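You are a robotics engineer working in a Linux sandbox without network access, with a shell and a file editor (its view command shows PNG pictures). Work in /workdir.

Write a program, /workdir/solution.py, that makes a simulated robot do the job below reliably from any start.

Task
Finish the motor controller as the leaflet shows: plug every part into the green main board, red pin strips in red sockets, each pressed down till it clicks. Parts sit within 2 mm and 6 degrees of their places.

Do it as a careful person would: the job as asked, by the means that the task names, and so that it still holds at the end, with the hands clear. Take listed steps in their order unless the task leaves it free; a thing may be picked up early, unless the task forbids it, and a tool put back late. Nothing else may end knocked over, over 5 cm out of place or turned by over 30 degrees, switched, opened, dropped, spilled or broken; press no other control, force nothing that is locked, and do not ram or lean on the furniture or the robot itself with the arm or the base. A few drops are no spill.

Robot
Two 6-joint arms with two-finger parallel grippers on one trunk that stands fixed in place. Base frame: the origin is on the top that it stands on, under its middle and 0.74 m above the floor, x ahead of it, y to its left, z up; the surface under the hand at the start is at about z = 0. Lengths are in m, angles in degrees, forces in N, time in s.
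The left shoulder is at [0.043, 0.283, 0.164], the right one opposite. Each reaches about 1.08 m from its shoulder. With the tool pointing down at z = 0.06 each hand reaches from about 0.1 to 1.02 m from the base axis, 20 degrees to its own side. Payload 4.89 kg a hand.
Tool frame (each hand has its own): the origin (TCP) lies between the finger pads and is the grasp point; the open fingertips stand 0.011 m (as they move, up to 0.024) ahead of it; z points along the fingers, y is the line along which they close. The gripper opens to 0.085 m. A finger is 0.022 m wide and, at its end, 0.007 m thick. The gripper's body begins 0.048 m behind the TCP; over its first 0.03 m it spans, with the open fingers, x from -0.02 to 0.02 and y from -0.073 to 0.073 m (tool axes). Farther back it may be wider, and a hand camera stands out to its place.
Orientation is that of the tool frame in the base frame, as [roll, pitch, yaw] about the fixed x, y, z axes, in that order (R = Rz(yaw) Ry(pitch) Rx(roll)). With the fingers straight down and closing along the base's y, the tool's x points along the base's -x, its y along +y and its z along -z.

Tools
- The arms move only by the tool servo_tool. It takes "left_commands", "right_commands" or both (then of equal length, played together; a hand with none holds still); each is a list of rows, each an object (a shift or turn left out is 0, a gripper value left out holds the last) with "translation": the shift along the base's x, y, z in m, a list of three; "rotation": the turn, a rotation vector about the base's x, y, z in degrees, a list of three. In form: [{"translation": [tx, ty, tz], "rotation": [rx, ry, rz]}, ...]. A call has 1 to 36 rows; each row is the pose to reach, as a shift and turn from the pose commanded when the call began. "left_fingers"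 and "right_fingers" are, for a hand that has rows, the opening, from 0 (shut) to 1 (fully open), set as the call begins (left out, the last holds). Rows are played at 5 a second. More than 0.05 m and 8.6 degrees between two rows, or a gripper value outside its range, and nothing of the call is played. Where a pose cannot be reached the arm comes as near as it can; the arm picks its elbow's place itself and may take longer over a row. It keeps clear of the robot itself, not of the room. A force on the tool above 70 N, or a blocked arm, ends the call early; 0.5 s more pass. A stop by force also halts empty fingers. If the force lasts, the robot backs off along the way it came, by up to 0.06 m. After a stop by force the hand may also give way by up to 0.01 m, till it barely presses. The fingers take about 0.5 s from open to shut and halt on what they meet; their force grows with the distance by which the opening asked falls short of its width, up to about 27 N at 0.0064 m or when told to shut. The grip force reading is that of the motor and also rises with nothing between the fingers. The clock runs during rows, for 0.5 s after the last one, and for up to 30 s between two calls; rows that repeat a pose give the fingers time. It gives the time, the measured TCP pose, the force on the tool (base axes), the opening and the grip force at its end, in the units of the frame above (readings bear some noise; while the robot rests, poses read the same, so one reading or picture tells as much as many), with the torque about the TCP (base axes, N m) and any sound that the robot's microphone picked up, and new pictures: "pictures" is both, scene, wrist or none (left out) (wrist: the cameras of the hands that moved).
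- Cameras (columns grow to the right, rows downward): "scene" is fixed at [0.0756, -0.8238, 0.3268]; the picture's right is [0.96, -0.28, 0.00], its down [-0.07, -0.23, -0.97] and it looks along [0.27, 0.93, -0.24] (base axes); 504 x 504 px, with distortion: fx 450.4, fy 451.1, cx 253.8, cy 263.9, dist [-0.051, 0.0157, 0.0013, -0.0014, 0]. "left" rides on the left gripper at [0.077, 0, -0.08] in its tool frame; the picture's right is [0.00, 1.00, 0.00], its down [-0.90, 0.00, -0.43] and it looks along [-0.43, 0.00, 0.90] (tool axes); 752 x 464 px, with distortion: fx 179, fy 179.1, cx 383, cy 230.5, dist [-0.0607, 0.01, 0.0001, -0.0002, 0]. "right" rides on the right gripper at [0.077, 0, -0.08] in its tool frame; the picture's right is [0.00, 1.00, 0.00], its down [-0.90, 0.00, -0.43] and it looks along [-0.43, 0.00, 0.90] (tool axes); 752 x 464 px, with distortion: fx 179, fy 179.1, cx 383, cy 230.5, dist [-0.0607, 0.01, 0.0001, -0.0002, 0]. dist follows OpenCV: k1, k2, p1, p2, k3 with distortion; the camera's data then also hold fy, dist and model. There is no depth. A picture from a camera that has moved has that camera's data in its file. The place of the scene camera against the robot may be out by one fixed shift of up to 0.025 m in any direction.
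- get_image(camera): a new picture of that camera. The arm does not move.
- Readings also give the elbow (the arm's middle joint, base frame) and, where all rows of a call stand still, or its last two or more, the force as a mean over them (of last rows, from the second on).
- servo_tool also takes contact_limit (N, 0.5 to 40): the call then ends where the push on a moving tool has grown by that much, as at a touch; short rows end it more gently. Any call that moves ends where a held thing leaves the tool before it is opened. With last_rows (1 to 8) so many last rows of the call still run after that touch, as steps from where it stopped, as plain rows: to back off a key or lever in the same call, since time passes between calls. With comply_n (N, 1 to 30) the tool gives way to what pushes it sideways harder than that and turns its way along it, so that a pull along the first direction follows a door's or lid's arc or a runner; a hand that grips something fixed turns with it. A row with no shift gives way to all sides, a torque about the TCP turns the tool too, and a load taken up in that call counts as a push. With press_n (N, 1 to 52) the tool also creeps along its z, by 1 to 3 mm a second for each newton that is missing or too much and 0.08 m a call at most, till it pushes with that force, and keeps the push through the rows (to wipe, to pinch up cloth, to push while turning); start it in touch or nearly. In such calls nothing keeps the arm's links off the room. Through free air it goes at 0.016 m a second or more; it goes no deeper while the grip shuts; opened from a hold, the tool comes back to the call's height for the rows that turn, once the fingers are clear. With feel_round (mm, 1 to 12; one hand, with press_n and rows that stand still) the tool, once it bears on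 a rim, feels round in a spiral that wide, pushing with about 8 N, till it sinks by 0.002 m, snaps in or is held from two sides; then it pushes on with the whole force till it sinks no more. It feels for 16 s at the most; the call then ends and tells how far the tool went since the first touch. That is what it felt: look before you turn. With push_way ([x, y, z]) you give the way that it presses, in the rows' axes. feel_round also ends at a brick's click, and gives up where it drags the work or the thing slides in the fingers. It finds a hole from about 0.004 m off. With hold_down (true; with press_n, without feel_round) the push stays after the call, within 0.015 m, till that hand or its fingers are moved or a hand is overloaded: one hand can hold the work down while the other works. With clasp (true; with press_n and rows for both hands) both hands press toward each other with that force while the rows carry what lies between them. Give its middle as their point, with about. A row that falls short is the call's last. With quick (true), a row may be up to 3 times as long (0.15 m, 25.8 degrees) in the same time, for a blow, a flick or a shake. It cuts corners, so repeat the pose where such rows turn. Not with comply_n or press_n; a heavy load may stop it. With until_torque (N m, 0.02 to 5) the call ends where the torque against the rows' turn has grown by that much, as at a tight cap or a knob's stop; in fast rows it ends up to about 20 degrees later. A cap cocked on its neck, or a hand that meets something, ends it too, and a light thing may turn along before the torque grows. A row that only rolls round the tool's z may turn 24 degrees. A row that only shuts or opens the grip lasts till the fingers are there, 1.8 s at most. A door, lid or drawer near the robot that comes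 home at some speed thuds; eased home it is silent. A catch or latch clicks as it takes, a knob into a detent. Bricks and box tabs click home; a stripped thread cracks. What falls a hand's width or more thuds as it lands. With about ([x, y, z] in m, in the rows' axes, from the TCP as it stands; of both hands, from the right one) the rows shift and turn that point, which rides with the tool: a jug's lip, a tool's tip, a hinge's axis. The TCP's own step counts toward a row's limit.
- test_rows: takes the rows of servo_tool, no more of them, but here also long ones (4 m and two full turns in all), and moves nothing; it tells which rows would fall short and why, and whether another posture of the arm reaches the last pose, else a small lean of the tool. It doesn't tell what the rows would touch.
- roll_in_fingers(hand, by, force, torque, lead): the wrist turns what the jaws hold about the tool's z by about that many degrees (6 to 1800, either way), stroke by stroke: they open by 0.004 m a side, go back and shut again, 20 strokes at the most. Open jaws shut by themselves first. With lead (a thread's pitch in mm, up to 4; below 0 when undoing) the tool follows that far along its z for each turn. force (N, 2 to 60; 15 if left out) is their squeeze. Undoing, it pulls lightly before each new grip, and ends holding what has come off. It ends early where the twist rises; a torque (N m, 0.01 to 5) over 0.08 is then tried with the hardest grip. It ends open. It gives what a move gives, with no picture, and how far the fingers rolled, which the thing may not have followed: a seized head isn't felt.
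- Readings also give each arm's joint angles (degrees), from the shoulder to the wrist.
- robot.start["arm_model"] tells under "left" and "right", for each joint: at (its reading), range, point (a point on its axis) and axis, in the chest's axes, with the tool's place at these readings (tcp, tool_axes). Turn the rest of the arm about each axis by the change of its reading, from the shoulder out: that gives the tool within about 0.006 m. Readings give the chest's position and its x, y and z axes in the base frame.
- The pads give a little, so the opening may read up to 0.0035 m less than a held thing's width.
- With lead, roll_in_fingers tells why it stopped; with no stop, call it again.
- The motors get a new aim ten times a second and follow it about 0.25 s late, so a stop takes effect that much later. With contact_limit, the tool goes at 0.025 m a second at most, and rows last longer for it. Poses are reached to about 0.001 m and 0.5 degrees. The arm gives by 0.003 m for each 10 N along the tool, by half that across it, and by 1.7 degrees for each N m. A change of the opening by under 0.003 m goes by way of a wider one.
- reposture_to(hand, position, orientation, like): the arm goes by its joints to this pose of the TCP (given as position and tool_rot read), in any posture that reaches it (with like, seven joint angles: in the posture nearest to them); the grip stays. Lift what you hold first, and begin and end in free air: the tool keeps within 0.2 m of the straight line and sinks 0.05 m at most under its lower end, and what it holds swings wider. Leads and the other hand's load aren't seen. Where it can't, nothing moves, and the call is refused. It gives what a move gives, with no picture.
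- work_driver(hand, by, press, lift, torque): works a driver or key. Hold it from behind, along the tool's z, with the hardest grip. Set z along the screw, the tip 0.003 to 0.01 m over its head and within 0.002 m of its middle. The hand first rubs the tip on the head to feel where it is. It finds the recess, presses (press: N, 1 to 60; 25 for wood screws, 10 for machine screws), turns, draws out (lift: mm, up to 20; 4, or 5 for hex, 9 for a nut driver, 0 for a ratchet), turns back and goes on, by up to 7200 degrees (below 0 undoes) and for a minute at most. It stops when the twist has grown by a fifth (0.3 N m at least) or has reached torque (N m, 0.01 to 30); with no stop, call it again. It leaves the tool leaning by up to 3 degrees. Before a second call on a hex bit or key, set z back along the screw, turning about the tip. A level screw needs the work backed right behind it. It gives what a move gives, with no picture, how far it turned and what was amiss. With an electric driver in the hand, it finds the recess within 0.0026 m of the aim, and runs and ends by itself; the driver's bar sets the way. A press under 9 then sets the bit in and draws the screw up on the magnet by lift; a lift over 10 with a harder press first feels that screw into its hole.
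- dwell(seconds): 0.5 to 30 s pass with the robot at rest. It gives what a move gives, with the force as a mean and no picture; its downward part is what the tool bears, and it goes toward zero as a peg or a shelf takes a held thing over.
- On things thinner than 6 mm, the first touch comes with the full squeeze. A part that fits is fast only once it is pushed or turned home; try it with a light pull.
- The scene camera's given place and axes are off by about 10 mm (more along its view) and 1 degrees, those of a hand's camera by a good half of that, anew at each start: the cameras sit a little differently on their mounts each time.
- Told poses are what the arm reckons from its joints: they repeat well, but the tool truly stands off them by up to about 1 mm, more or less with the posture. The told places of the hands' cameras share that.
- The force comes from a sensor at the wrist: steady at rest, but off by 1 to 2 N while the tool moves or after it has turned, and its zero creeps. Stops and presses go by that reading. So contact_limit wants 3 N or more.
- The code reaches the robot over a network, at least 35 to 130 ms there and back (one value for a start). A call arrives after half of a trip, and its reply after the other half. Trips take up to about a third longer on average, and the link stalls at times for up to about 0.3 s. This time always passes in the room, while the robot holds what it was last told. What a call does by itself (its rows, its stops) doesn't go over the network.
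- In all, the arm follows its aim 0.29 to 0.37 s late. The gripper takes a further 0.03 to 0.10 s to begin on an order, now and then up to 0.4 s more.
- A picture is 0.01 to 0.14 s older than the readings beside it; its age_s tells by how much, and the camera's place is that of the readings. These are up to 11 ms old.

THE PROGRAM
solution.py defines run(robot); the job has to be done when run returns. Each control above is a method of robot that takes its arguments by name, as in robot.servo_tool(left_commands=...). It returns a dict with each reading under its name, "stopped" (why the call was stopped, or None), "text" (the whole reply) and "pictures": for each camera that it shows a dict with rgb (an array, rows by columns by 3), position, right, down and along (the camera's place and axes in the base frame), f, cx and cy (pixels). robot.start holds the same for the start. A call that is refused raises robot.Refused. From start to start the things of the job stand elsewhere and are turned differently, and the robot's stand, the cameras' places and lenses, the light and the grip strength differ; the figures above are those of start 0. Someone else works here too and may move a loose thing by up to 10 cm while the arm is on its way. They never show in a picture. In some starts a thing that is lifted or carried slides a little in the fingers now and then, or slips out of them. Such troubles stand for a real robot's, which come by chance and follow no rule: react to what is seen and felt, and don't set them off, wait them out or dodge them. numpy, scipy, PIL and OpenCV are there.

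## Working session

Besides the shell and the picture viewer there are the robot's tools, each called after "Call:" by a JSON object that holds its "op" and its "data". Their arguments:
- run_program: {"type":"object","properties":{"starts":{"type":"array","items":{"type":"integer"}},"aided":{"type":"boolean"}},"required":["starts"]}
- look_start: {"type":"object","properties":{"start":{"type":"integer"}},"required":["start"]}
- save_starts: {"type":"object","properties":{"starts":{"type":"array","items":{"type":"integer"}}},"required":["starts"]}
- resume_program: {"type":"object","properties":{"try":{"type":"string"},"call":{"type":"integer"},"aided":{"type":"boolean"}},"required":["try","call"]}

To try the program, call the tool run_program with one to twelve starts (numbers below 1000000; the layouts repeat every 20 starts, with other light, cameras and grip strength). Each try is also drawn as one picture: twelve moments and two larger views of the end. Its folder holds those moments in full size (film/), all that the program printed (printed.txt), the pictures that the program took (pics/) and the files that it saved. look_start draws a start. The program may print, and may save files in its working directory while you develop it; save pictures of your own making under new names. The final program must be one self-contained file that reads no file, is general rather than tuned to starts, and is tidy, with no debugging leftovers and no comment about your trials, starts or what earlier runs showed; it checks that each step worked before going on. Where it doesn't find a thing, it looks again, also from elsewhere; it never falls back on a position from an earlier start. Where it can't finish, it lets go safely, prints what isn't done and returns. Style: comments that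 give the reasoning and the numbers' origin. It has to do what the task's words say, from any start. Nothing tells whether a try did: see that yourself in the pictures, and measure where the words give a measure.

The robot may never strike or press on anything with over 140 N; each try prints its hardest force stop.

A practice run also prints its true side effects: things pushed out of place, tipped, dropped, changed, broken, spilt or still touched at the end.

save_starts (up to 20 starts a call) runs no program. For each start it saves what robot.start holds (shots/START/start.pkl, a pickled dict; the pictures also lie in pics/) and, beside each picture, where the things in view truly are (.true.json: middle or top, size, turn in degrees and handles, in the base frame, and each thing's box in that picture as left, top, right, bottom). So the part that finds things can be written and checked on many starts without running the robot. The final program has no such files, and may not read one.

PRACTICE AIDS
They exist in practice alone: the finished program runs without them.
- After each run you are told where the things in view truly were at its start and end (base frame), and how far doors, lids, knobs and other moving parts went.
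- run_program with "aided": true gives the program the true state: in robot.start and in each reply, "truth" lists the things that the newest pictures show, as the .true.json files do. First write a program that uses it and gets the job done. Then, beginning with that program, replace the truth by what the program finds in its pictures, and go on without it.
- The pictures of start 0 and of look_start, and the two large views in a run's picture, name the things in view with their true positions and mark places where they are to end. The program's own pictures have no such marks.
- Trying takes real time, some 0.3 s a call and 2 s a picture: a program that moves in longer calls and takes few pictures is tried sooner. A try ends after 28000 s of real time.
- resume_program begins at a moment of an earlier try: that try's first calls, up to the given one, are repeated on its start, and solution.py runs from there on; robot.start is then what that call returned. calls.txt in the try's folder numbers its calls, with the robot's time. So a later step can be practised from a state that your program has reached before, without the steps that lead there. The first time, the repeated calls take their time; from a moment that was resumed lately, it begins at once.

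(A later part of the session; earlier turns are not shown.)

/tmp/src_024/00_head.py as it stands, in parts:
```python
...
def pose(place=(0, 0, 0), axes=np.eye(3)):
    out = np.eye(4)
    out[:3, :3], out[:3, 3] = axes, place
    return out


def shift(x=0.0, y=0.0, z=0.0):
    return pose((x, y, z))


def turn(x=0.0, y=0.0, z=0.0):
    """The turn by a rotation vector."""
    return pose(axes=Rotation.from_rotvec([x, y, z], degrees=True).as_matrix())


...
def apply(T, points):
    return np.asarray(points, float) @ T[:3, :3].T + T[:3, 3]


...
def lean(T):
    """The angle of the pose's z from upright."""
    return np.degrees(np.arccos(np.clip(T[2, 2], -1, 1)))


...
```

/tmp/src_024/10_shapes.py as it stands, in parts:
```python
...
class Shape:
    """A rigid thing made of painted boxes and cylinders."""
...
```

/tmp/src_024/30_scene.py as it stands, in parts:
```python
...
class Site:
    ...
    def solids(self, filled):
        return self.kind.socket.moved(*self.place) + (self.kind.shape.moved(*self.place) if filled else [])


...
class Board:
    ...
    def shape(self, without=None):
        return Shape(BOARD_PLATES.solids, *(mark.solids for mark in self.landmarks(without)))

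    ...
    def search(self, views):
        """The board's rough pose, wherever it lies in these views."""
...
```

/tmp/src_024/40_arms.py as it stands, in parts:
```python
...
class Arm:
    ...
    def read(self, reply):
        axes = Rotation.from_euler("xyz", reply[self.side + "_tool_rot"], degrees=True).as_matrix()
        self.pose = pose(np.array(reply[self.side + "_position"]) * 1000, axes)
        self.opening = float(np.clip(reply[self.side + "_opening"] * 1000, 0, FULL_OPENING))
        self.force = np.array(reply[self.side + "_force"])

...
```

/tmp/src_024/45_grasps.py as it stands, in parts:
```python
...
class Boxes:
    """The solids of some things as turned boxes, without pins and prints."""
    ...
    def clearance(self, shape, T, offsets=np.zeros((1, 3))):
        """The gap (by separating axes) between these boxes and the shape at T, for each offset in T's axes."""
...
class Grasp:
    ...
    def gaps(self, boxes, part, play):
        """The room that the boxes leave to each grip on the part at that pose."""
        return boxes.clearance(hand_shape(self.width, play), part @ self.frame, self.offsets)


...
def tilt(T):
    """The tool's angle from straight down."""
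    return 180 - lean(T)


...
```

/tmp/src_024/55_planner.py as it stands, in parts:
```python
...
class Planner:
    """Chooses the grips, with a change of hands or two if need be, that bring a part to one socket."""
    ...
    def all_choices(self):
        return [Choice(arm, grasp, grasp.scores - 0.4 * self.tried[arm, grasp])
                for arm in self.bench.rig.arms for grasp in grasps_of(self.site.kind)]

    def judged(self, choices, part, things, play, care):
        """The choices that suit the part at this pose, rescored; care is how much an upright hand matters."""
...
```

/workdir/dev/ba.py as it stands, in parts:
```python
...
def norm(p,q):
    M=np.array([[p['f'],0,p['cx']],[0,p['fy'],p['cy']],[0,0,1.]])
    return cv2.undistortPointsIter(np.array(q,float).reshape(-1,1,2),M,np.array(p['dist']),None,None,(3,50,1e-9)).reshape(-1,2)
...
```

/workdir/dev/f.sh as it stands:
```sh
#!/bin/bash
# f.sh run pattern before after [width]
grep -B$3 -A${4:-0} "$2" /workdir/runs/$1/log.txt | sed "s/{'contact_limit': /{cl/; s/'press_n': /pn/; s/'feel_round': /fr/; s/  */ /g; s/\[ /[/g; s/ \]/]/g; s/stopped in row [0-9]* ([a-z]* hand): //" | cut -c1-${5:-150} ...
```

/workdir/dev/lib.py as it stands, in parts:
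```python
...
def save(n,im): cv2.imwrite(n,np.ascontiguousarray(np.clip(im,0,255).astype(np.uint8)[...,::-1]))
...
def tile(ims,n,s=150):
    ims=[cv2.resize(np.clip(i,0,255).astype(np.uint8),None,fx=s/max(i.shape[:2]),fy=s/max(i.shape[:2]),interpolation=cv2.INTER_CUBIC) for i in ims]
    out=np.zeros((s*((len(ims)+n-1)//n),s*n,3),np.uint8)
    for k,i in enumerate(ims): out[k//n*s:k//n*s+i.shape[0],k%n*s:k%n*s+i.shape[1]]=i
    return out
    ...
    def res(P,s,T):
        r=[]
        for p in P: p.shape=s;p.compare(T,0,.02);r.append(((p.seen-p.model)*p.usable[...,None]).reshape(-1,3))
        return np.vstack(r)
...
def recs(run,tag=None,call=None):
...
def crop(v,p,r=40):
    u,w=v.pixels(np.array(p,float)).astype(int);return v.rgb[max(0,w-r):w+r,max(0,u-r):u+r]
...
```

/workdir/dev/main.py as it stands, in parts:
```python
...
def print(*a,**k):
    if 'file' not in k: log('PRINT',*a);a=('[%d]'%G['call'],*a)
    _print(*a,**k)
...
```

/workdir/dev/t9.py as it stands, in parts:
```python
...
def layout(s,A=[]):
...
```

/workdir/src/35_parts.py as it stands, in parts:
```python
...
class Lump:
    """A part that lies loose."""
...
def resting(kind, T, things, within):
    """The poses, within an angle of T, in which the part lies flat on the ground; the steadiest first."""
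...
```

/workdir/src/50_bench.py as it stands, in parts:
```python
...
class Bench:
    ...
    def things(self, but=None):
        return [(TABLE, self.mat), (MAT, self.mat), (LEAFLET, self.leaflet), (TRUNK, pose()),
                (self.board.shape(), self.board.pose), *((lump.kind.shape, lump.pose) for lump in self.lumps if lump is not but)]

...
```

```bash
cd /workdir; cat > dev/plugs.py <<'E'
import re,glob,sys,numpy as np,collections
st=collections.defaultdict(collections.Counter)
for f in sorted(sum((glob.glob('/workdir/runs/%s*/log.txt'%a) for a in sys.argv[1:]),[])):
    L=open(f).read().split('\n');kind=None;i=0
    for i,l in enumerate(L):
        if 'FILL' in l: kind=l.split('FILL ')[1][:6]
        if 'for_load' in l and '>' not in l and 'board' in L[i+1]:
            seq=[];z=[]
            for m in L[i+1:i+30]:
                if 'FILL' in m: break
                if 'PRINT' in m: seq.append('FAIL:'+m.split(': ')[1][:14]) if 'All parts' not in m else 0;break
                empty=' op 0.0' in m
                s='!' if 'snap' in m else ''
                if 'feel_round' in m: seq.append('feel'+s);z.append(re.search(r'touch: (\[.*?\])',m) and np.array(eval(re.search(r'touch: (\[.*?\])',m)[1]))*1e3)
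                elif "'press_n': 30" in m: seq.append(('push' if empty else 'press')+s)
                elif "'contact_limit': 4" in m and (s or not empty): seq.append(('tap' if empty else 'creep')+s)
            key=' '.join(seq);st[kind][key]+=1
            if 'FAIL' in key: print(f[14:-8],l.split(']')[0],kind,l.split('for_load')[1].replace('  ',' '),key,*z)
for k in st:
    print(k)
    for a,b in st[k].most_common(): print('   ',b,a)
E
python3 dev/plugs.py 020 021 024 025
```

```text
020_start16 [477 938 buzzer  Ry14/15[ 6.7 -3.6 8.8] (-0.7) creep press push FAIL:it doesn't go 
021_start27 [311 544 radio   Lx25/0[-0. -1.5 -1.2] (-0.3) FAIL:the radio modu
024_start15 [147 258 steppe  Rx9/0[-0.  1.4 9. ] (-0.2) creep feel creep feel press push FAIL:it doesn't cli [-7.2  2.  -4.3] [-3.6 -1.  -0.4]
024_start24 [86 162 steppe  Rx9/0[-0.  1.2 7.1] (-0.1) creep feel press! push FAIL:it sits badly  [-2.7 -1.7 -5.7]
024_start27 [189 334 radio   Lx25/0[-0. -1.9 -1.2] (-0.3) creep feel press push! FAIL:it sits badly  [-0.2  0.2 -3.2]
024_start27 [251 446 radio   Ly24/0[-6.1 0. -0.5] (-0.3) creep feel! push FAIL:it sits badly  [ 0.   0.1 -4.6]
024_start27 [619 1134 radio   Ly24/0[-12.3  0.  -0.2] (-0.3) creep feel! push FAIL:it sits badly  [-0.4  0.6 -4.1]
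024_start27 [829 1499 radio   Ly24/0[-11.7  0.  -0.7] (-0.3) creep feel! push FAIL:it sits badly  [-0.2 -0.6 -3.6]
024_start27 [887 1600 radio   Ly24/0[-12.8  0.  -0.6] (-0.3) creep press! push FAIL:it sits badly 
024_start27 [947 1706 radio   Ry24/0[-12.8  0.  -0.4] (-0.4) creep feel! push FAIL:it sits badly  [ 0.1 -1.  -4.4]
025_start41 [583 1028 relay   Ly16/0[ 3.1 0. 17. ] (-0.0) creep feel press push FAIL:it doesn't cli [ 0.3 -0.3 -5.9]
025_start41 [1127 2013 radio   Ly24/0[ 0.5 0. -0.5] (-0.3) creep press push FAIL:it doesn't cli
025_start45 [166 284 proces  Ly18/0[-1.  0. -0.8] (-0.2) creep feel press push FAIL:it doesn't cli [ 1.   0.  -4.6]
025_start45 [376 692 yellow  Ry5/0[-0.3 0.  4.4] (-0.2) creep feel press push FAIL:it doesn't cli [ 1.6 -1.2 -5.5]
025_start45 [529 964 buzzer  Rx14/30[-3.4 7.7 9.5] (-0.5) creep press FAIL:it doesn't sta
025_start46 [245 456 relay   Ry16/15[ 1.  0. 16.8] (-0.1) creep feel press push FAIL:it doesn't cli [ 0.6  0.6 -6. ]
025_start46 [418 783 buzzer  Rx14/0[-1.  1.2 1.9] (-0.5) creep press FAIL:it doesn't sta
025_start50 [443 841 buzzer  Ry14/0[ 2.1 -0.7 1.4] (-0.3) creep feel press FAIL:it doesn't sta [ 0.1  0.7 -5.6]
buzzer
    8 creep feel! push
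    6 creep! push
    3 creep press! push
    2 creep press! tap! push
    2 creep press FAIL:it doesn't sta
    1 creep press push FAIL:it doesn't go 
    1 creep feel press FAIL:it doesn't sta
termin
    10 creep press! push
    8 creep feel! push
    2 creep! push
steppe
    38 creep! push
    27 creep feel! push
    15 creep press! push
    1 creep feel creep feel press push FAIL:it doesn't cli
    1 creep feel press! push FAIL:it sits badly 
proces
    6 creep press! push
    6 creep feel! push
    3 creep press push!
    2 creep! push
    2 creep feel press push!
    1 creep feel press tap! push
    1 creep feel press push FAIL:it doesn't cli
radio 
    11 creep feel! push
    5 creep feel press push!
    4 creep feel! push FAIL:it sits badly 
    3 creep feel press! push
    1 FAIL:the radio modu
    1 creep press push!
    1 creep feel press push! FAIL:it sits badly 
    1 creep press! push
    1 creep press! push FAIL:it sits badly 
    1 creep press push FAIL:it doesn't cli
relay 
    15 creep feel press! push
    2 creep feel creep feel press! push
    2 creep feel! push
    2 creep feel press push FAIL:it doesn't cli
red bl
    19 creep feel! push
yellow
    19 creep feel! push
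    1 creep feel press push FAIL:it doesn't cli
```

```bash
cd /workdir; cat > dev/t22.py <<'E'
exec(open('/workdir/dev/lib.py').read())
import re
out=[]
for r in sorted(glob.glob('runs/02[0145]*/rec.pkl')):
    r=r.split('/')[1]
    L={int(l[1:].split()[0]):l for l in open(f'runs/{r}/log.txt') if ' confirm ' in l}
    for c,a,tr in recs(r,'locate',list(L)):
        v,kind,guess=a[:3]
        d=np.array(re.search(r'like \S+ \[(.*?)\]',L[c])[1].split(),float);t=np.array(re.search(r'TRUE d\[(.*?)\]',L[c])[1].split(),float)
        if abs(t).max()>3: continue
        k=int(np.linalg.norm(v.hands[1][1][:3,3]-guess[:3,3])<np.linalg.norm(v.hands[0][1][:3,3]-guess[:3,3]));H=v.hands[k][1]
        out.append(('c',r,k,kind.name,lean(guess),H,guess[:3,3],d,t))
    for c,a,tr in recs(r,'board'):
        if len(a[0])>1: continue
        v=a[0][0];B=[t for t in tr if 'main' in t['name']]
        k=int(np.linalg.norm(v.hands[1][1][:3,3]-v.told[:3,3])<np.linalg.norm(v.hands[0][1][:3,3]-v.told[:3,3]));H=v.hands[k][1]
        l=[l for l in open(f'runs/{r}/log.txt') if l.startswith(f'[{c} ') and ' board [' in l]
        if not B or not l or H[2,3]>90: continue
        p=np.array(re.search(r'board \[(.*?)\]',l[0])[1].split(),float)
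        out.append(('b',r,k,'',0,H,p,0,np.array(B[0]['centre'])*1e3+(0,0,12.1)-p))
pickle.dump(out,open('/tmp/err.pkl','wb'))
E
python3 dev/t22.py; cat > dev/t23.py <<'E'
exec(open('/workdir/dev/lib.py').read())
out=pickle.load(open('/tmp/err.pkl','rb'))
C=[o for o in out if o[0]=='c' and tilt(o[5])<20];B=[o for o in out if o[0]=='b' and tilt(o[5])<20]
def ms(x): x=np.array(x);return '%s sd%s n%d'%(x.mean(0)[:2],x.std(0)[:2],len(x))
for kind in KINDS:
    X=[o for o in C if o[3]==kind.name]
    print(kind.name[:8],'tool: true-id',ms([o[8]@o[5][:3,:3] for o in X]),'true-conf',ms([(o[8]-o[7])@o[5][:3,:3] for o in X]))
print('world true-id',ms([o[8] for o in C]),'true-conf',ms([o[8]-o[7] for o in C]))
print('board tool',ms([o[8]@o[5][:3,:3] for o in B]),'world',ms([o[8] for o in B]))
for k in (0,1): print(k,'id',ms([o[8] for o in C if o[2]==k]),'board',ms([o[8] for o in B if o[2]==k]))
E
python3 dev/t23.py
```

```text
stepper  tool: true-id [ 0.01 -0.1 ] sd[0.58 0.47] n114 true-conf [-0.24  0.02] sd[0.66 0.52] n114
processo tool: true-id [ 0.09 -0.01] sd[0.69 0.48] n29 true-conf [0.2  0.19] sd[0.75 0.47] n29
radio mo tool: true-id [-0.09 -0.01] sd[0.45 0.48] n39 true-conf [0.   0.16] sd[0.75 0.52] n39
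relay tool: true-id [ 0.15 -0.14] sd[0.69 0.76] n29 true-conf [ 0.4  -0.02] sd[0.6  0.71] n29
red blad tool: true-id [-0.19  0.11] sd[0.72 0.6 ] n29 true-conf [-0.17  0.16] sd[0.69 0.59] n29
yellow b tool: true-id [-0.08  0.33] sd[0.69 0.72] n26 true-conf [-0.07  0.4 ] sd[0.73 0.75] n26
buzzer tool: true-id [ 0.07 -0.34] sd[1.24 1.13] n43 true-conf [ 0.21 -0.22] sd[1.24 1.27] n43
terminal tool: true-id [-0.   -0.14] sd[0.76 0.74] n26 true-conf [ 0.3 -0.1] sd[0.64 0.71] n26
world true-id [-0.16  0.04] sd[0.71 0.7 ] n335 true-conf [-0.19  0.04] sd[0.81 0.71] n335
board tool [0.   0.05] sd[0.59 0.59] n295 world [-0.2   0.05] sd[0.59 0.56] n295
0 id [-0.15  0.04] sd[0.73 0.68] n192 board [-0.22  0.06] sd[0.57 0.45] n193
1 id [-0.18  0.05] sd[0.69 0.73] n143 board [-0.18  0.03] sd[0.62 0.71] n102
```

```bash
cd /workdir; cat > dev/plugs2.py <<'E'
import re,glob,sys,numpy as np,collections
st=collections.defaultdict(list)
def vec(s): return np.array(s.replace(',',' ').split(),float)
for f in sorted(sum((glob.glob('/workdir/runs/%s*/log.txt'%a) for a in sys.argv[1:]),[])):
    L=open(f).read().split('\n');kind=None;i=0
    for i,l in enumerate(L):
        if 'FILL' in l: kind=l.split('FILL ')[1][:6].replace('red bl','fuse').replace('yellow','fuse')
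        if 'for_load' in l and '>' not in l and 'board' in L[i+1]:
            g=re.search(r'[xyz](\d+)/(\d+)\[(.*?)\]',l);w,p=float(g[1]),float(g[2]);z0=33.2+vec(g[3])[2]+np.cos(np.radians(p))*(np.sqrt(57.5**2-(w/2-5.5)**2)-33)
            seq=[];z=[]
            for m in L[i+1:i+30]:
                if 'FILL' in m: break
                if 'PRINT' in m: seq.append('FAIL') if 'All parts' not in m and not ('start27' in f) else 0;break
                empty=' op 0.0' in m;s='!' if 'snap' in m else ''
                g=re.search(r'\} \[(.*?)\] F \[(.*?)\]',m)
                if empty or not g: continue
                h=vec(g[1])[2]-z0
                if 'feel_round' in m: seq.append('feel'+s);z.append('%.1f'%h)
                elif "'press_n': 30" in m: seq.append('press'+s);z.append('%.1f'%h)
                elif "'contact_limit': 4" in m: seq.append('creep'+s);z.append('%.1f'%h+('' if 'TOUCH' in m else 'n'))
            st[kind+': '+' '.join(seq)].append('/'.join(z))
for k in sorted(st): print(k,'|',' '.join(st[k][:16]))
E
python3 dev/plugs2.py 020 021 024 025
```

```text
buzzer: creep feel press FAIL | 7.2/1.1/-5.7
buzzer: creep feel! | 4.0/-1.5 5.3/0.0 3.9/-0.1 5.2/0.7 3.7/-1.9 4.2/-1.2 5.6/0.1 4.0/-0.8
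buzzer: creep press FAIL | 0.2n/-0.9 0.7n/-1.1 -0.4n/-6.8
buzzer: creep press! | 3.2/-8.3 1.5/-6.1 0.2/-3.4 0.8/-1.8 -0.6n/-7.8
buzzer: creep! | 0.3 -0.1 -0.2 -0.1 -0.6n -0.7
fuse: creep feel press FAIL | 6.5/0.4/-3.9
fuse: creep feel! | 4.9/-1.0 5.8/0.4 4.6/-0.8 4.8/-0.7 5.3/1.5 5.7/1.5 5.7/-0.1 5.2/0.8 6.1/0.1 3.4/-1.4 5.8/0.5 4.7/-0.9 5.7/-2.0 5.4/-0.5 4.5/-0.9 6.3/1.1
proces: creep feel press | 4.4/-0.5/-0.8 4.8/0.0/-0.9 3.8/0.6/0.6
proces: creep feel press FAIL | 5.9/0.8/-0.1
proces: creep feel! | 4.2/-0.6 5.2/-0.3 5.2/0.1 5.9/1.0 5.2/-0.3 3.9/0.2
proces: creep press | 1.1/0.1 0.8/0.5 0.3/0.0
proces: creep press! | 0.6/-1.9 1.1/-0.1 1.3/-0.3 0.9/-0.1 1.1/-1.8 1.1/-0.1
proces: creep! | -0.2 0.1
radio :  | 
radio : creep feel press | 4.9/0.4/0.3 6.0/0.5/0.4 3.9/0.4/0.1 4.5/0.2/0.2 4.4/0.0/-0.2 5.3/0.1/-0.1
radio : creep feel press! | 4.1/1.5/-0.2 4.4/0.4/-4.4 5.2/0.7/0.5
radio : creep feel! | 6.5/2.1 5.1/0.4 5.8/1.0 5.3/0.3 5.3/-0.1 7.1/0.8 4.8/-1.2 4.2/-0.8 5.0/-1.4 5.5/0.6 5.4/0.7 5.3/0.1 5.2/0.9 7.4/1.6 4.7/-0.1
radio : creep press | 3.3/-0.4
radio : creep press FAIL | 2.6/0.6
radio : creep press! | 3.5/-3.1 4.0/-3.5
relay : creep feel creep feel press! | 5.1/2.8/6.7/2.1/-0.7 5.0/1.9/5.3/2.4/-0.9
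relay : creep feel press FAIL | 6.7/0.7/0.6 6.2/0.1/-0.5
relay : creep feel press! | 4.9/2.2/-3.4 5.3/1.2/-1.0 6.8/2.4/-0.3 4.7/2.1/-0.9 5.5/1.9/-0.1 5.3/2.3/-0.7 5.5/2.8/-0.1 5.8/2.3/-0.5 4.3/0.9/-1.8 7.7/4.0/1.6 6.6/3.5/-0.7 5.1/2.7/-2.3 5.3/2.4/-3.8 4.9/2.3/-1.2 5.4/2.7/-0.6
relay : creep feel! | 5.3/-0.2 5.9/0.4
steppe: creep feel creep feel press FAIL | 7.8/3.3/4.3/2.7/0.8
steppe: creep feel press! FAIL | 5.5/-0.6/-1.1
steppe: creep feel! | 5.5/-0.3 5.7/-0.2 5.0/-0.6 5.0/-0.3 4.3/-1.4 6.0/0.0 5.3/-0.3 5.8/0.4 5.1/-0.2 5.3/0.0 4.8/0.0 4.6/-0.7 4.7/-0.4 4.2/-0.1 4.9/-0.3 5.3/0.1
steppe: creep press! | 1.4/-4.7 0.8n/-3.7 0.0/-4.7 1.9/-0.5 -0.9n/-2.0 0.6n/-3.6 0.5n/-3.8 0.6n/-1.0 0.6/-1.2 0.4n/-0.5 0.5n/-0.7 0.7n/-4.1 1.0n/-3.6 0.6n/-3.8 1.6/-2.0
steppe: creep! | 0.0 -0.3 -0.2 2.4 -0.3n -0.3n 0.2 -0.2 -0.3 0.0n -0.5 -1.3 -1.0 0.1 -0.1 -0.3
termin: creep feel! | 5.3/-0.5 6.0/0.7 5.7/-0.4 4.3/-0.3 7.4/1.7 5.9/1.9 5.5/-0.4 4.3/-0.5
termin: creep press! | 0.3n/-1.6 1.1/-0.8 0.2n/-1.1 0.6n/-7.7 0.6/-0.6 1.1/-0.1 0.9n/-0.4 0.5n/-2.9 0.4n/-7.4 4.6/-0.7
termin: creep! | -0.4 0.0
```

```bash
cd /workdir; dev/f.sh 025_start46 "SHOVE" 2 3 140 | grep -v "for_lump\|^--" | head -50; cat > dev/t15.py <<'E'
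exec(open('/workdir/dev/lib.py').read())
ims=[]
for c,a,tr in recs('025_start46','identify',range(440,1000)):
    t=[t for t in tr if 'buzz' in t['name']]
    if t and np.linalg.norm(np.array(t[0]['centre'])*1e3-a[1])<15: ims.append(crop(a[0][1],a[1],60))
save('o.png',tile(ims[:10],5,240))
E
python3 dev/t15.py
```

```text
[453 834] identify [313.2 -29.1 32.1] buzzer like 0.54 [307.4 -35.6 31.3] h-46.8 l87.6 TRUE d[-1.2 -1.1 -0.4] y-47 t90
[453 834] SHOVE left [308.9 -6.9 50.4] h-179.3 l180.0 [308.9 -12.9 50.4] h-179.3 l180.0
[455 852] l [308.5 -6.5 80.4] F [2.8, 4.3, 0.0] op 0.0 
[456 854] l {cl4} [308.6 -6.6 50.2] F [-0.1, -0.1, 0.2] op 0.0 
[457 857] l {cl4} [309.2 -13. 50.1] F [-0.4, 0.4, -0.4] op 0.0 
[479 886] identify [311.4 -44.6 31.7] buzzer like 0.72 [309.4 -50.8 31.8] h-179.5 l90.0 TRUE d[-1.4 -0.7 0.2] y1 t90
[479 886] SHOVE left [315. -69.4 50.] h-149.1 l180.0 [310.4 -61.6 50.] h-149.1 l180.0
[481 903] l [314.6 -68.7 79.7] F [-1.1, -1.6, 0.5] op 0.0 
[482 905] l {cl4} [314.7 -69.8 49.9] F [-0.2, -0.3, -0.2] op 0.0 
[483 909] l {cl4} [311. -62.2 50.] F [-0.3, -0.4, -0.2] op 0.0 
[505 937] identify [315.6 -35.3 32.] buzzer like 0.63 [314.4 -42.5 31.5] h-178.9 l88.9 TRUE d[-1.4 -1. 0.5] y0 t90
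[505 937] SHOVE left [312.8 -12.4 52.2] h-164.1 l180.0 [314.4 -18.1 52.2] h-164.1 l180.0
[507 956] l [312.9 -12. 82.4] F [0.5, 0.8, -0.4] op 0.0 
[508 958] l {cl4} [312.6 -12. 52.4] F [0.1, -0.2, 0.2] op 0.0 
[509 960] l {cl4} [314.4 -18. 52.3] F [-0.4, 0.3, -0.2] op 0.0 
[531 988] identify [310.3 -40.9 32.2] buzzer like 0.77 [306.5 -46.8 31.7] h171.0 l89.6 TRUE d[-0.9 -0.7 0.2] y-9 t90
[531 988] SHOVE left [314.8 -17.8 50.7] h150.8 l180.0 [311.9 -23.1 50.7] h150.8 l180.0
[533 1006] l [314.8 -17.3 80.6] F [1.1, 2.4, -0.8] op 0.0 
[534 1008] l {cl4} [315.2 -18.3 50.6] F [0.3, -0.3, -0.1] op 0.0 
[535 1010] l {cl4} [311.8 -23. 50.7] F [0.2, 0.3, -0.4] op 0.0 
[557 1039] identify [309.6 -43.6 31.8] buzzer like 0.68 [306.1 -39.5 30.9] h-16.0 l88.9 TRUE d[-1.6 -6.1 0.] y-11 t90
[557 1039] SHOVE left [310. -24.5 50.1] h165.9 l180.0 [308.5 -30.3 50.1] h165.9 l180.0
[559 1055] l [309.7 -24.2 80.2] F [-0.7, -0.7, 0.2] op 0.0 
[560 1057] l {cl4} [309.9 -24.2 50.2] F [0.2, 0.0, 0.2] op 0.0 
[561 1060] l {cl4} [309. -29.8 50.8] F [1.1, 2.3, 1.2] op 0.0 
[583 1088] identify [311.2 -40.1 32.1] buzzer like 0.76 [306.1 -45.2 31.7] h-24.0 l88.5 TRUE d[-1.1 -1.1 0.3] y-24 t90
[583 1088] SHOVE left [309.7 -15.9 52.6] h-179.1 l180.0 [309.8 -21.9 52.6] h-179.1 l180.0
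[585 1104] l [309.4 -16.5 82.8] F [-0.5, -0.8, 0.1] op 0.0 
[586 1106] l {cl4} [310. -15.9 52.3] F [0.3, -0.3, -0.2] op 0.0 
[587 1109] l {cl4} [309.5 -21.4 52.5] F [0.1, 0.3, -0.1] op 0.0 
[609 1137] identify [312. -47.3 32.] buzzer like 0.69 [310.9 -46.2 31.7] h159.3 l90.5 TRUE d[-3.1 -6.5 0.3] y-20 t90
[609 1137] SHOVE left [309.5 -26.7 52.3] h165.6 l180.0 [308. -32.5 52.3] h165.6 l180.0
[611 1154] l [309.1 -26.6 82.4] F [0.9, 0.9, -0.2] op 0.0 
[612 1156] l {cl4} [309.5 -26.6 52.3] F [0.1, 0.1, 0.4] op 0.0 
[613 1158] l {cl4} [308.6 -32.5 51.9] F [0.1, 0.0, -0.4] op 0.0 
[686 1268] identify [312.3 -56.8 32.1] buzzer like 0.57 [306.2 -66.7 31.] h-11.6 l91.4 TRUE d[-0.8 -0.7 0.] y-15 t90
[686 1268] SHOVE left [306.5 -40.3 55.1] h90.9 l180.0 [306.5 -46.3 55.1] h90.9 l180.0
[688 1284] l [306.5 -40.2 85.2] F [2.9, 3.8, -0.2] op 0.0 
[689 1286] l {cl4} [306.5 -40.2 55.3] F [0.2, -0.5, 0.0] op 0.0 
[690 1289] l {cl4} [306.7 -46.2 55.1] F [0.0, 0.1, -0.2] op 0.0 
[719 1332] identify [308.6 -65.1 32.2] buzzer like 0.48 [306.3 -68.7 32.1] h168.4 l94.7 TRUE d[-0.7 -0.7 -0.9] y-7 t90
[719 1332] SHOVE left [306.4 -42.3 52.3] h90.8 l180.0 [306.5 -48.3 52.3] h90.8 l180.0
[721 1348] l [306.6 -42.5 82.7] F [0.2, -0.2, -0.4] op 0.0 
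[722 1350] l {cl4} [306.1 -42.5 53.] F [0.4, 0.2, 0.1] op 0.0 
[723 1352] l {cl4} [306.7 -48. 51.9] F [-0.1, 0.0, -0.5] op 0.0 
[765 1421] identify [554.8 191.3 7.] buzzer like 0.00 
[765 1421] SHOVE left [307. -42.9 53.3] h90.7 l180.0 [307.1 -48.9 53.3] h90.7 l180.0
[766 1433] l [306.6 -43. 83.4] F [0.0, -0.5, -0.2] op 0.0 
[767 1435] l {cl4} [306.8 -42.5 53.7] F [-0.1, 0.1, 0.1] op 0.0 
[768 1437] l {cl4} [307.7 -48.2 53.5] F [0.2, 2.1, 0.0] op 0.0 
```

View /workdir/o.png

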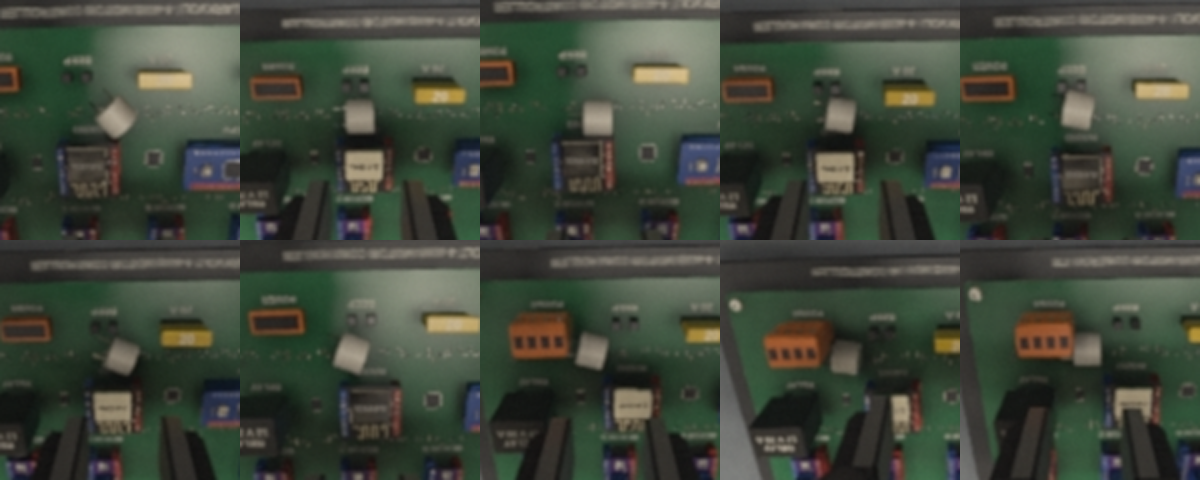

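```bash
cd /workdir; dev/f.sh 025_start41 "radio module: there is no room\|radio module: the fingers" 4 0 170 | grep -v "for_lump None\|^--\|stock\|board" | cut -c1-160 | awk 'NR<12 || /fingers|cl5|confirm|for_lump/' | head -40; cat > dev/t15.py <<'E'
exec(open('/workdir/dev/lib.py').read())
ims=[]
for c,a,tr in recs('025_start41','identify',range(240,1100)):
    t=[t for t in tr if 'radio' in t['name']]
    if t and np.linalg.norm(np.array(t[0]['centre'])*1e3-a[1])<20: ims.append(crop(a[0][1],a[1],80))
save('o.png',tile(ims[:2]+ims[-2:],4,280))
E
python3 dev/t15.py
```

```text
[260 469] identify [500.8 176.4 7.] radio like 0.55 [503.3 172.9 10.3] h-178.3 l146.9 TRUE d[0.4 1. 0.2] y-179 t154
[260 469] PRINT radio module: there is no room to grip it or to push it free
[323 586] identify [197. -55.9 14.9] red bl like 0.68 [194.9 -53.8 9.8] h-148.8 l86.6 TRUE d[0.4 0.5 0.] y32 t86
[330 601] identify [500.4 172.2 7.] radio like 0.51 [503.4 172.8 10.3] h-177.6 l146.9 TRUE d[0.3 1.2 0.2] y-179 t154
[330 601] PRINT radio module: there is no room to grip it or to push it free
[352 634] identify [497.4 174.3 14.9] radio like 0.53 [503.3 172.8 10.3] h-177.9 l146.9 TRUE d[0.4 1.2 0.2] y-179 t154
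[352 634] PRINT radio module: there is no room to grip it or to push it free
[374 668] identify [261.5 -113.6 14.9] relay like 0.58 [263.5 -112.4 15.6] h179.6 l90.0 TRUE d[0.6 0.9 0.4] y179 t90
[381 683] identify [500.3 172.8 7.] radio like 0.45 [503.2 173.2 10.3] h-177.8 l146.9 TRUE d[0.5 0.8 0.2] y-179 t154
[381 683] PRINT radio module: there is no room to grip it or to push it free
[403 718] identify [197.2 -58.9 14.8] red bl like 0.71 [194.8 -53.8 9.7] h30.9 l86.6 TRUE d[0.6 0.6 0.1] y32 t86
[859 1546] for_lump Ly24/165[-1.8 0. 2.9] > Rx25/90[0. 14.5 12.6] > Ly24/0[0. 0. -1.] (-8.7)
[861 1563] confirm like 0.59 [0.3 0.7 0.] [0. 0. -1.9] TRUE d[-0.1 1.4 0.2] y-179 t154 h-178 l147
[862 1565] l {cl5} [481.7 173.3 32.1] F [0.5, 0.1, 0.4] op 32.0 ['TOUCH']
[862 1565] PRINT radio module: the fingers met something on their way to it
[1077 1886] for_lump Ly24/165[-1.8 0. 2.9] > Rx25/90[0. 14.5 12.6] > Ly24/0[0. 0. -1.] (-8.7)
[1079 1904] confirm like 0.59 [0.5 0.8 0.] [0. 0. -1.1] TRUE d[0.3 1.2 0.2] y-179 t154 h-178 l147
[1080 1906] l {cl5} [482.3 173.3 32.2] F [1.2, -0.5, 0.5] op 32.0 ['TOUCH']
[1080 1906] PRINT radio module: the fingers met something on their way to it
```

View /workdir/o.png

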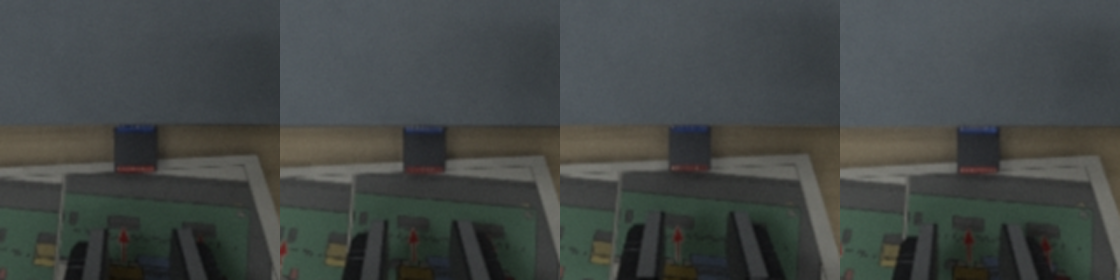

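```bash
cd /workdir; grep -h "stock" runs/025_start41/log.txt | sed 's/  */ /g' | cut -c1-100 | sed -n '1,4p;12,14p;20,22p'; dev/f.sh 025_start41 "^\[1080.*PRINT" 0 32 150; cat dev/t18.py | head -40
```

```text
[38 64] stock 18 mat [322.9 124.6 -0. ] h-89.2 l0.0 leaf [512. 122. 0.] h0.0 l60.0
[182 320] stock 18 mat [323. 124. -0.] h-89.4 l0.0 leaf [512. 122. 0.] h0.0 l60.0
[253 455] stock 13 mat [322.8 124.7 -0.1] h-89.3 l0.0 leaf [522. 32. 0.] h4.0 l60.0
[275 488] stock 13 mat [323.1 124.5 -0.1] h-89.3 l0.0 leaf [522. 32. 0.] h4.0 l60.0
[515 901] stock 15 mat [322.7 124.7 -0.2] h-89.3 l0.0 leaf [522. 32. 0.] h4.0 l60.0
[537 935] stock 13 mat [322.9 124.5 -0.2] h-89.2 l0.0 leaf [522. 32. 0.] h4.0 l60.0
[561 976] stock 12 mat [323. 123.9 -0.2] h-89.4 l0.0 leaf [522. 26. 0.] h4.0 l60.0
[955 1702] stock 5 mat [323.1 123.9 -0.3] h-89.4 l0.0 leaf [522. 26. 0.] h4.0 l60.0
[977 1739] stock 9 mat [322.6 124.6 -0.3] h-89.3 l0.0 leaf [522. 34. 0.] h4.0 l60.0
[999 1770] stock 5 mat [323.1 124.3 -0.4] h-89.3 l0.0 leaf [522. 32. 0.] h4.0 l60.0
[1080 1906] PRINT radio module: the fingers met something on their way to it
[1095 1924] board [327.1 124.2 33.] h-89.5 l0.3
[1095 1924] stock 8 mat [323.2 123.9 -0.4] h-89.4 l0.0 leaf [522. 26. 0.] h4.0 l60.0
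[1102 1938] identify [496.3 191.2 14.6] radio like 0.42 [504.1 172.7 10.9] h-178.6 l165.2 TRUE d[-0.3 1.2 -0.4] y-179 t154
[1102 1938] for_lump Ly24/150[-3.9 0. 2.9] > Rx25/90[0. 14.5 11.1] > Ly24/0[0. 0. -1.] (-7.4)
[1104 1954] confirm like 0.64 [0.2 0.4 0.] [0. -0. 0.1] TRUE d[-0.3 1.2 -0.4] y-179 t154 h-179 l165
[1105 1957] l {cl5} [492.6 171.2 26.2] F [0.8, 0.5, 0.8] op 32.0 
[1106 1958] l {cl4} [492.5 171.2 26.2] F [-0.4, 0.2, 1.4] op 32.0 ['TOUCH']
[1107 1960] l [492.5 171.1 26.3] F [-0.9, 0.0, 0.8] op 23.9 
[1109 1962] for_load Ly24/150[-4.2 0. 3.] > Rx25/90[0. 14.5 11.1] > Ly24/0[0. 0. -1.] (-5.2)
[1113 1978] hand_over like 0.35 [0.3 -0.1 0.] [-0. 0.1 -0.] TRUE d[-0.5 -1. 0.4] y-172 t129 h178 l128
[1114 1981] r {cl5} [436.1 -13.8 98.6] F [-0.2, 0.3, -0.5] op 32.8 
[1115 1982] r [436.6 -13.4 98.8] F [-0.3, -1.9, 0.0] op 24.7 
[1118 1991] for_load Rx25/90[0. 14.7 11.3] > Ly24/0[0. 0. -1.] (-3.3)
[1122 2002] hand_over like 0.52 [-0.4 -0.7 -0.5] [0.1 -0.7 0.] TRUE d[-1.4 -0.2 0.7] y7 t42 h-0 l45
[1123 2005] l {cl5} [437.9 16.4 101.4] F [0.4, 0.2, -0.9] op 31.7 
[1124 2006] l [438. 16.7 101.3] F [0.5, 2.3, -0.6] op 24.4 
[1127 2013] for_load Ly24/0[0.5 0. -0.5] (-0.3)
[1129 2017] board [327.1 123.1 33.] h-89.5 l0.3
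[1131 2019] board [327.1 123.3 33.3] h-89.5 l0.2
[1133 2024] l {cl4} [322.6 107.8 59.4] F [0.2, -0.7, 1.7] op 23.9 ['TOUCH']
[1134 2026] l {pn30} [323.4 107.9 57.4] F [-3.0, 1.6, 29.2] op 23.9 
[1139 2034] board [327.4 123.3 33.4] h-89.6 l0.1
[1139 2034] seen_in like 0.29 [2.7 -0.2 -0.] [-0.3 0. -0.3] TRUE d[1.3 -0.5 0.] y-90 t0 h-90 l0
[1140 2037] l [323. 109.2 94.4] F [-0.2, -1.6, -0.4] op 0.0 
[1141 2039] l {cl5} [322.2 109.2 72.8] F [-1.7, 0.2, -0.8] op 0.0 
[1142 2042] l {cl4} [322.7 109.2 64.6] F [0.4, -0.9, 1.7] op 0.0 ['TOUCH']
[1143 2044] l {pn30} [323.3 108.7 61.2] F [-4.8, 2.8, 28.1] op 0.0 
[1144 2045] PRINT radio module: it doesn't click down into its socket
[1159 2061] board [327. 124.3 33.1] h-89.6 l0.1
[1159 2061] stock 7 mat [322.9 124.6 -0.4] h-89.3 l0.0 leaf [522. 32. 0.] h4.0 l60.0
[1166 2074] identify [323.5 105.6 32.] radio like 0.39 [322.9 104.3 31.] h-88.7 l0.0 TRUE d[0.1 0.7 -0.6] y-89 t0
[1178 2090] identify [345.1 188. 32.] buzzer like -0.07 

__name__='x';exec(open('/workdir/dev/t9.py').read())
rng=np.random.default_rng(int(sys.argv[1]))
b=layout(4)
for site in b.board.sites[int(sys.argv[2]):int(sys.argv[3])]:
    k=site.kind;print(k.name[:6],end=': ');t0=time.time()
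    for s in b.board.sites: s.filled=b.board.sites.index(s)<b.board.sites.index(site)
    for nm,R in (('x',turn(x=90)),('y',turn(y=90)),('up',turn(x=180))):
        b.lumps=[];P=b.clear_places()[rng.integers(40)]
        T=shift(*P)@turn(z=rng.uniform(0,360))@R;T=next(resting(k,T,b.things(),40));l=Lump(k,T);b.lumps=[l]
        p=Planner(b,site);c=p.for_lump(l);txt='NONE %s %s'%(l.place,b.room_at(P[None],l))
        if c:
            txt=desc(c,l.pose);d=c
            while d.taker:
                try: p.meeting({d.arm:d.tool,d.taker.arm:d.taker.tool})
                except Trouble: txt+='NOMEET'
                d=d.taker;txt+='>'+desc(d,pose())
            txt+='(%.1f)'%c.score+('' if c.taker or tilt(c.grasp.frame)<53 else ' FALLBACK')
        print(nm,txt,end='  ')
    print('t%.0f'%(time.time()-t0))
```

```bash
cd /workdir; cat dev/t9.py | head -30; grep -h -A8 "slipped out" runs/0{16,18,20,21,24,25}*/log.txt | grep -c slipped; python3 - <<'E'
import glob,re
for f in sorted(glob.glob('/workdir/runs/0[12]*/log.txt')):
    L=open(f).read().split('\n')
    for i,l in enumerate(L):
        if 'slipped out' in l:
            k=l.split('PRINT ')[1][:6];b=[m for m in L[i:i+6] if ' board [' in m];n=[m for m in L[i:i+14] if 'identify' in m and k in m and 'TRUE' in m]
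            print(f[14:-8],k,re.search(r'\[[^\]]*\] F',L[i-1])[0][:-2] if ' F ' in L[i-1] else '', b and re.search(r'board (\[.*?\])',b[0])[1], n and re.search(r'like \S+ (\[.*?\]) \S+ (\S+)',n[0]).groups())
E
```

```text
# offline planner test on the 20 layouts
exec(open('/workdir/dev/lib.py').read())
import json
def kind_of(t): return next((k for k in KINDS if k.name in t['name']),None)
class R: pass
def layout(s,A=[]):
    th={}
    for f in glob.glob(f'/workdir/shots/{s}/pics/*.true.json'):
        for t in json.load(open(f))['things']: th[(t['name'],tuple(t['centre']))]=t
    th=list(th.values());r=R();r.start=pickle.load(open(f'/workdir/shots/{s}/start.pkl','rb'))
    global Album;Album=lambda:None
    b=Bench(Rig(r));g=lambda w:next((t for t in th if w in t['name']),None);c=lambda t:np.array(t['centre'])*1e3
    L=g('leaflet');b.leaflet=shift(c(L)[0]-96,c(L)[1])@turn(z=L['yaw']+90)@turn(y=-60);M=g('work mat')
    b.mat=shift(*(c(M)[:2] if M else (375,c(L)[1])))@turn(z=M['yaw'] if M else -90);B=g('main');b.board.pose=shift(*c(B)[:2],SOCKET_TOP)@turn(z=B['yaw'])
    b.walls=Boxes([(KEEP_OUT,pose()),(BEHIND_LEAFLET,b.leaflet)])
    for t in th:
        if k:=kind_of(t):
            T=shift(*c(t))@turn(z=t['yaw'])@turn(x=t['tilt'])@shift(*-k.shape.middle);T=shift(z=max(t['foot_top_z'][0]*1e3,ground_height(b.things(),c(t)))-k.shape.foot(T))@T;b.lumps.append(Lump(k,T))
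    return b
def desc(c,P):
    f=c.grasp.frame;return '%s%s%.0f/%.0f'%(c.arm.side[0].upper(),'xyz'[abs(f[:3,1]).argmax()],c.grasp.width,tilt(P@f))
if __name__=='__main__':
  for s in map(int,sys.argv[1:]):
    b=layout(s);print(s,end=': ');t0=time.time()
    for site in b.board.sites:
        l=[l for l in b.lumps if l.kind is site.kind][0];p=Planner(b,site);c=p.for_lump(l);txt="" if c else "NONE %s %s"%(l.place,[x[:3,3].round() for x in p.shove(l)[1:]])
        if c:
            txt=desc(c,l.pose);d=c
            while d.taker:
                try: p.meeting({d.arm:d.tool,d.taker.arm:d.taker.tool})
24
016_start15 radio  [345.3 245.1  96.6] [331.4 129.4  32.8] ('[352.9 292.1  14. ]', 'l0.0')
016_start15 yellow [265.7 -21.2  86.7] [331.6 129.8  33.2] ('[272.4  -9.7   9.9]', 'l86.6')
016_start15 termin [368.6  -5.9  43.6] [329.7 129.3  32.9] ('[370.2  -5.6  14. ]', 'l0.0')
016_start4 steppe [318.9 276.8  46.6] [334.8  72.2  32.9] ('[496.6  75.1  14. ]', 'l0.0')
016_start4 yellow [441.9 -95.6 100.9] [] []
018_start10 radio  [209.1  69.   96.6] [] []
018_start5 yellow [ 426.7 -138.4   53.2] [371.7  20.7  33. ] ('[ 426.8 -139.5   24.8]', 'l2.7')
018_start5 yellow [371.6 -37.6 113.5] [338.  107.1  33.1] ('[395.7 -51.9  27. ]', 'l2.3')
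018_start5 yellow [339.7  47.  114.1] [292.  192.2  33.1] ('[351.7 -57.6  17.4]', 'l49.0')
018_start5 termin [305.6  90.6 147.3] [290.8 191.1  33.1] ('[315.6  64.4  14.5]', 'l90.0')
020_start4 radio  [306.7  74.1  96.7] [334.9  72.3  33.2] ('[292.4  89.2  31.1]', 'l0.0')
020_start4 termin [375.3 -31.7 155. ] [334.8  72.6  33.1] ('[476.6  56.9  14.4]', 'l89.6')
021_start13 steppe [ 241.2 -107.4  105.4] [237.7 -88.3  33.4] ('[248.  -18.   40.3]', 'l180.0')
021_start27 steppe [360.9  45.  106.5] [283.3  89.5  32.9] ('[409.8  35.6  16.5]', 'l106.6')
021_start27 steppe [438.6  59.2  97. ] [283.5  90.3  33.2] ('[397.7  66.8  16.5]', 'l106.6')
021_start27 radio  [269.3  94.1  79.7] [283.2  90.2  33. ] ('[354.8 144.1  34.2]', 'l162.3')
021_start27 radio   [283.5  90.5  33.1] ('[441.2  42.2  20. ]', 'l80.1')
024_start15 steppe [419.9 241.8 106.2] [331.5 129.5  32.9] ('[445.4 322.9  16.6]', 'l106.6')
024_start15 radio  [363.5 351.2  97. ] [330.3 129.6  32.5] ('[389.8 368.8  20.6]', 'l110.1')
024_start24 radio  [310.5  70.9  97.4] [334.   72.1  33.1] ('[296.9  82.3  31. ]', 'l0.0')
024_start33 termin [298.7 -53.5 157. ] [238.6 -88.   33. ] ('[334.2  47.5  23.7]', 'l179.8')
025_start41 proces [335.  350.   96.8] [327.2 124.3  33.1] ('[336.3 410.1  14. ]', 'l0.0')
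025_start50 yellow [393.4 -14.   98.4] [222.2  61.8  33.2] ('[355.2  81.8   9.8]', 'l86.6')
025_start57 red bl [317.2  17.   97. ] [385.5 -82.4  32.5] ('[416.8  24.2  17.1]', 'l113.0')
```

```bash
cd /workdir; cat > dev/t24.py <<'E'
# parts fallen on the board: which can be gripped?
__name__='x';exec(open('/workdir/dev/t9.py').read())
def fallen(b,site,rng):
    k=site.kind
    for s in b.board.sites: s.filled=b.board.sites.index(s)<b.board.sites.index(site)
    b.lumps=[];X=Boxes(b.things())
    while True:
        P=apply(b.board.pose,(rng.uniform(-85,85),rng.uniform(-58,58),0))
        R=[turn(x=90),turn(x=-90),turn(y=90),turn(x=180),pose()][rng.integers(2 if 'fuse' in k.name else 5)]
        if k.name[:3] in('pro','rad'): R=[turn(x=180),pose(),turn(x=90)][rng.integers(3)]
        T=next(resting(k,shift(*P)@turn(z=rng.uniform(0,360))@R,b.things(),40))
        if X.clearance(k.shape,shift(z=.5)@T)[0]>0: l=Lump(k,T);b.lumps=[l];return l
if len(sys.argv)>1 and sys.argv[1]=='a':
  b=layout(4);rs=room_score
  for i in (3,4,5,6,7,8,9,10):
    rng=np.random.default_rng(i);site=b.board.sites[i];res=[]
    for n in range(30):
        l=fallen(b,site,rng);p=Planner(b,site);r=[];C=p.all_choices()
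        for play,lee in ((4,0),(2,0),(1.2,0),(1.2,1),(1.2,2)):
            room_score=lambda g:rs(g+lee)
            r.append(any(p.judged(C,l.pose,b.things(l),play,.5)))
        room_score=rs;res.append(r)
    print(site.kind.name[:6],np.mean(res,0))
E
time python3 dev/t24.py a
```

```text
steppe [0.97 0.97 0.97 1.   1.  ]
proces [1. 1. 1. 1. 1.]
radio  [0.93 0.97 0.97 0.97 1.  ]
relay [1. 1. 1. 1. 1.]
red bl [0.33 0.33 0.33 0.4  0.4 ]
yellow [0.43 0.43 0.43 0.53 0.7 ]
buzzer [0.67 0.67 0.67 0.73 0.8 ]
termin [0.93 0.93 0.93 0.93 1.  ]
real	0m23.945s
user	0m23.562s
sys	0m0.360s
```

```bash
cd /workdir; cat > dev/t15.py <<'E'
exec(open('/workdir/dev/t24.py').read())
b=layout(4)
for i in (7,9):
    rng=np.random.default_rng(i);site=b.board.sites[i]
    for n in range(30):
        l=fallen(b,site,rng);p=Planner(b,site);C=p.all_choices()
        if any(p.judged(C,l.pose,b.things(l),4,.5)): continue
        X=Boxes([(Shape(b.board.shape().solids[2:]),b.board.pose)]);G=Boxes([(BOARD_PLATES,b.board.pose)]);r=[]
        for play in (4,2,1):
            r.append(max(np.where(c.grasp.gaps(G,l.pose,play)>-1,c.grasp.gaps(X,l.pose,play),-99).max() for c in C[:len(C)//2] if tilt(l.pose@c.grasp.frame)<52))
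        print(i,apply(inv(b.board.pose),l.place),np.array(r))
E
python3 dev/t15.py
```

```text
7 [-40.75 -27.39  -6.01] [-7.04 -5.67 -5.48]
7 [ 1.78 43.53 -6.01] [-4.61 -4.26 -4.03]
7 [-20.97 -23.2   -6.01] [-5.71 -4.96 -4.5 ]
7 [74.07  9.05 -6.01] [-3.07 -3.03 -2.79]
7 [-14.52   5.05  -6.01] [-6.9  -5.96 -5.72]
7 [ 1.79 22.97 -6.01] [-5.23 -4.62 -3.99]
7 [74.39 11.23 -6.01] [-3.56 -3.56 -3.19]
7 [38.88 11.57 -6.01] [-5.58 -4.81 -4.08]
7 [-11.82  -1.    -6.01] [-7.37 -6.09 -5.29]
7 [ 52.73 -24.05  -6.01] [-6.75 -6.75 -6.75]
7 [39.42 45.4  -6.01] [-5.35 -4.85 -4.85]
7 [-81.12  14.3   -6.01] [-3.19 -2.89 -2.62]
7 [-51.6  -28.49  -6.01] [-6.39 -6.34 -6.34]
7 [ 67.42 -23.97  -6.01] [-3.3  -3.15 -2.85]
7 [35.72 60.31 -6.01] [-0.97  0.16  0.72]
7 [46.17 59.83 -6.01] [-0.93 -0.74 -0.16]
7 [  7.82 -24.79  -6.01] [-5.81 -5.81 -5.81]
7 [ 14.65 -22.51  -6.01] [-4.04 -4.04 -4.04]
7 [37.6  15.72 -6.01] [-4.2  -4.03 -3.87]
7 [-16.02   3.51  -6.01] [-3.34 -3.34 -3.34]
9 [ 63.42 -27.19  -1.1 ] [0.15 0.42 0.56]
9 [-17.2   -2.21  -1.1 ] [-4.19 -3.69 -3.18]
9 [-39.76  32.11  -1.1 ] [-3.79 -3.79 -3.63]
9 [37.17 -9.76 -1.1 ] [-0.89 -0.89 -0.89]
9 [-38.82 -40.31  -1.1 ] [-3.87 -3.2  -2.86]
9 [38.61 -4.08  0.41] [-0.68 -0.68 -0.68]
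9 [ 0.45 22.4  -1.1 ] [-5.8  -4.69 -3.69]
9 [-0.08 16.65 -1.1 ] [-3.16 -1.79 -1.51]
9 [  1.4  -37.68  -1.1 ] [-2.27 -2.27 -2.27]
9 [35.84 16.19 -1.1 ] [-4.68 -3.8  -3.03]
```

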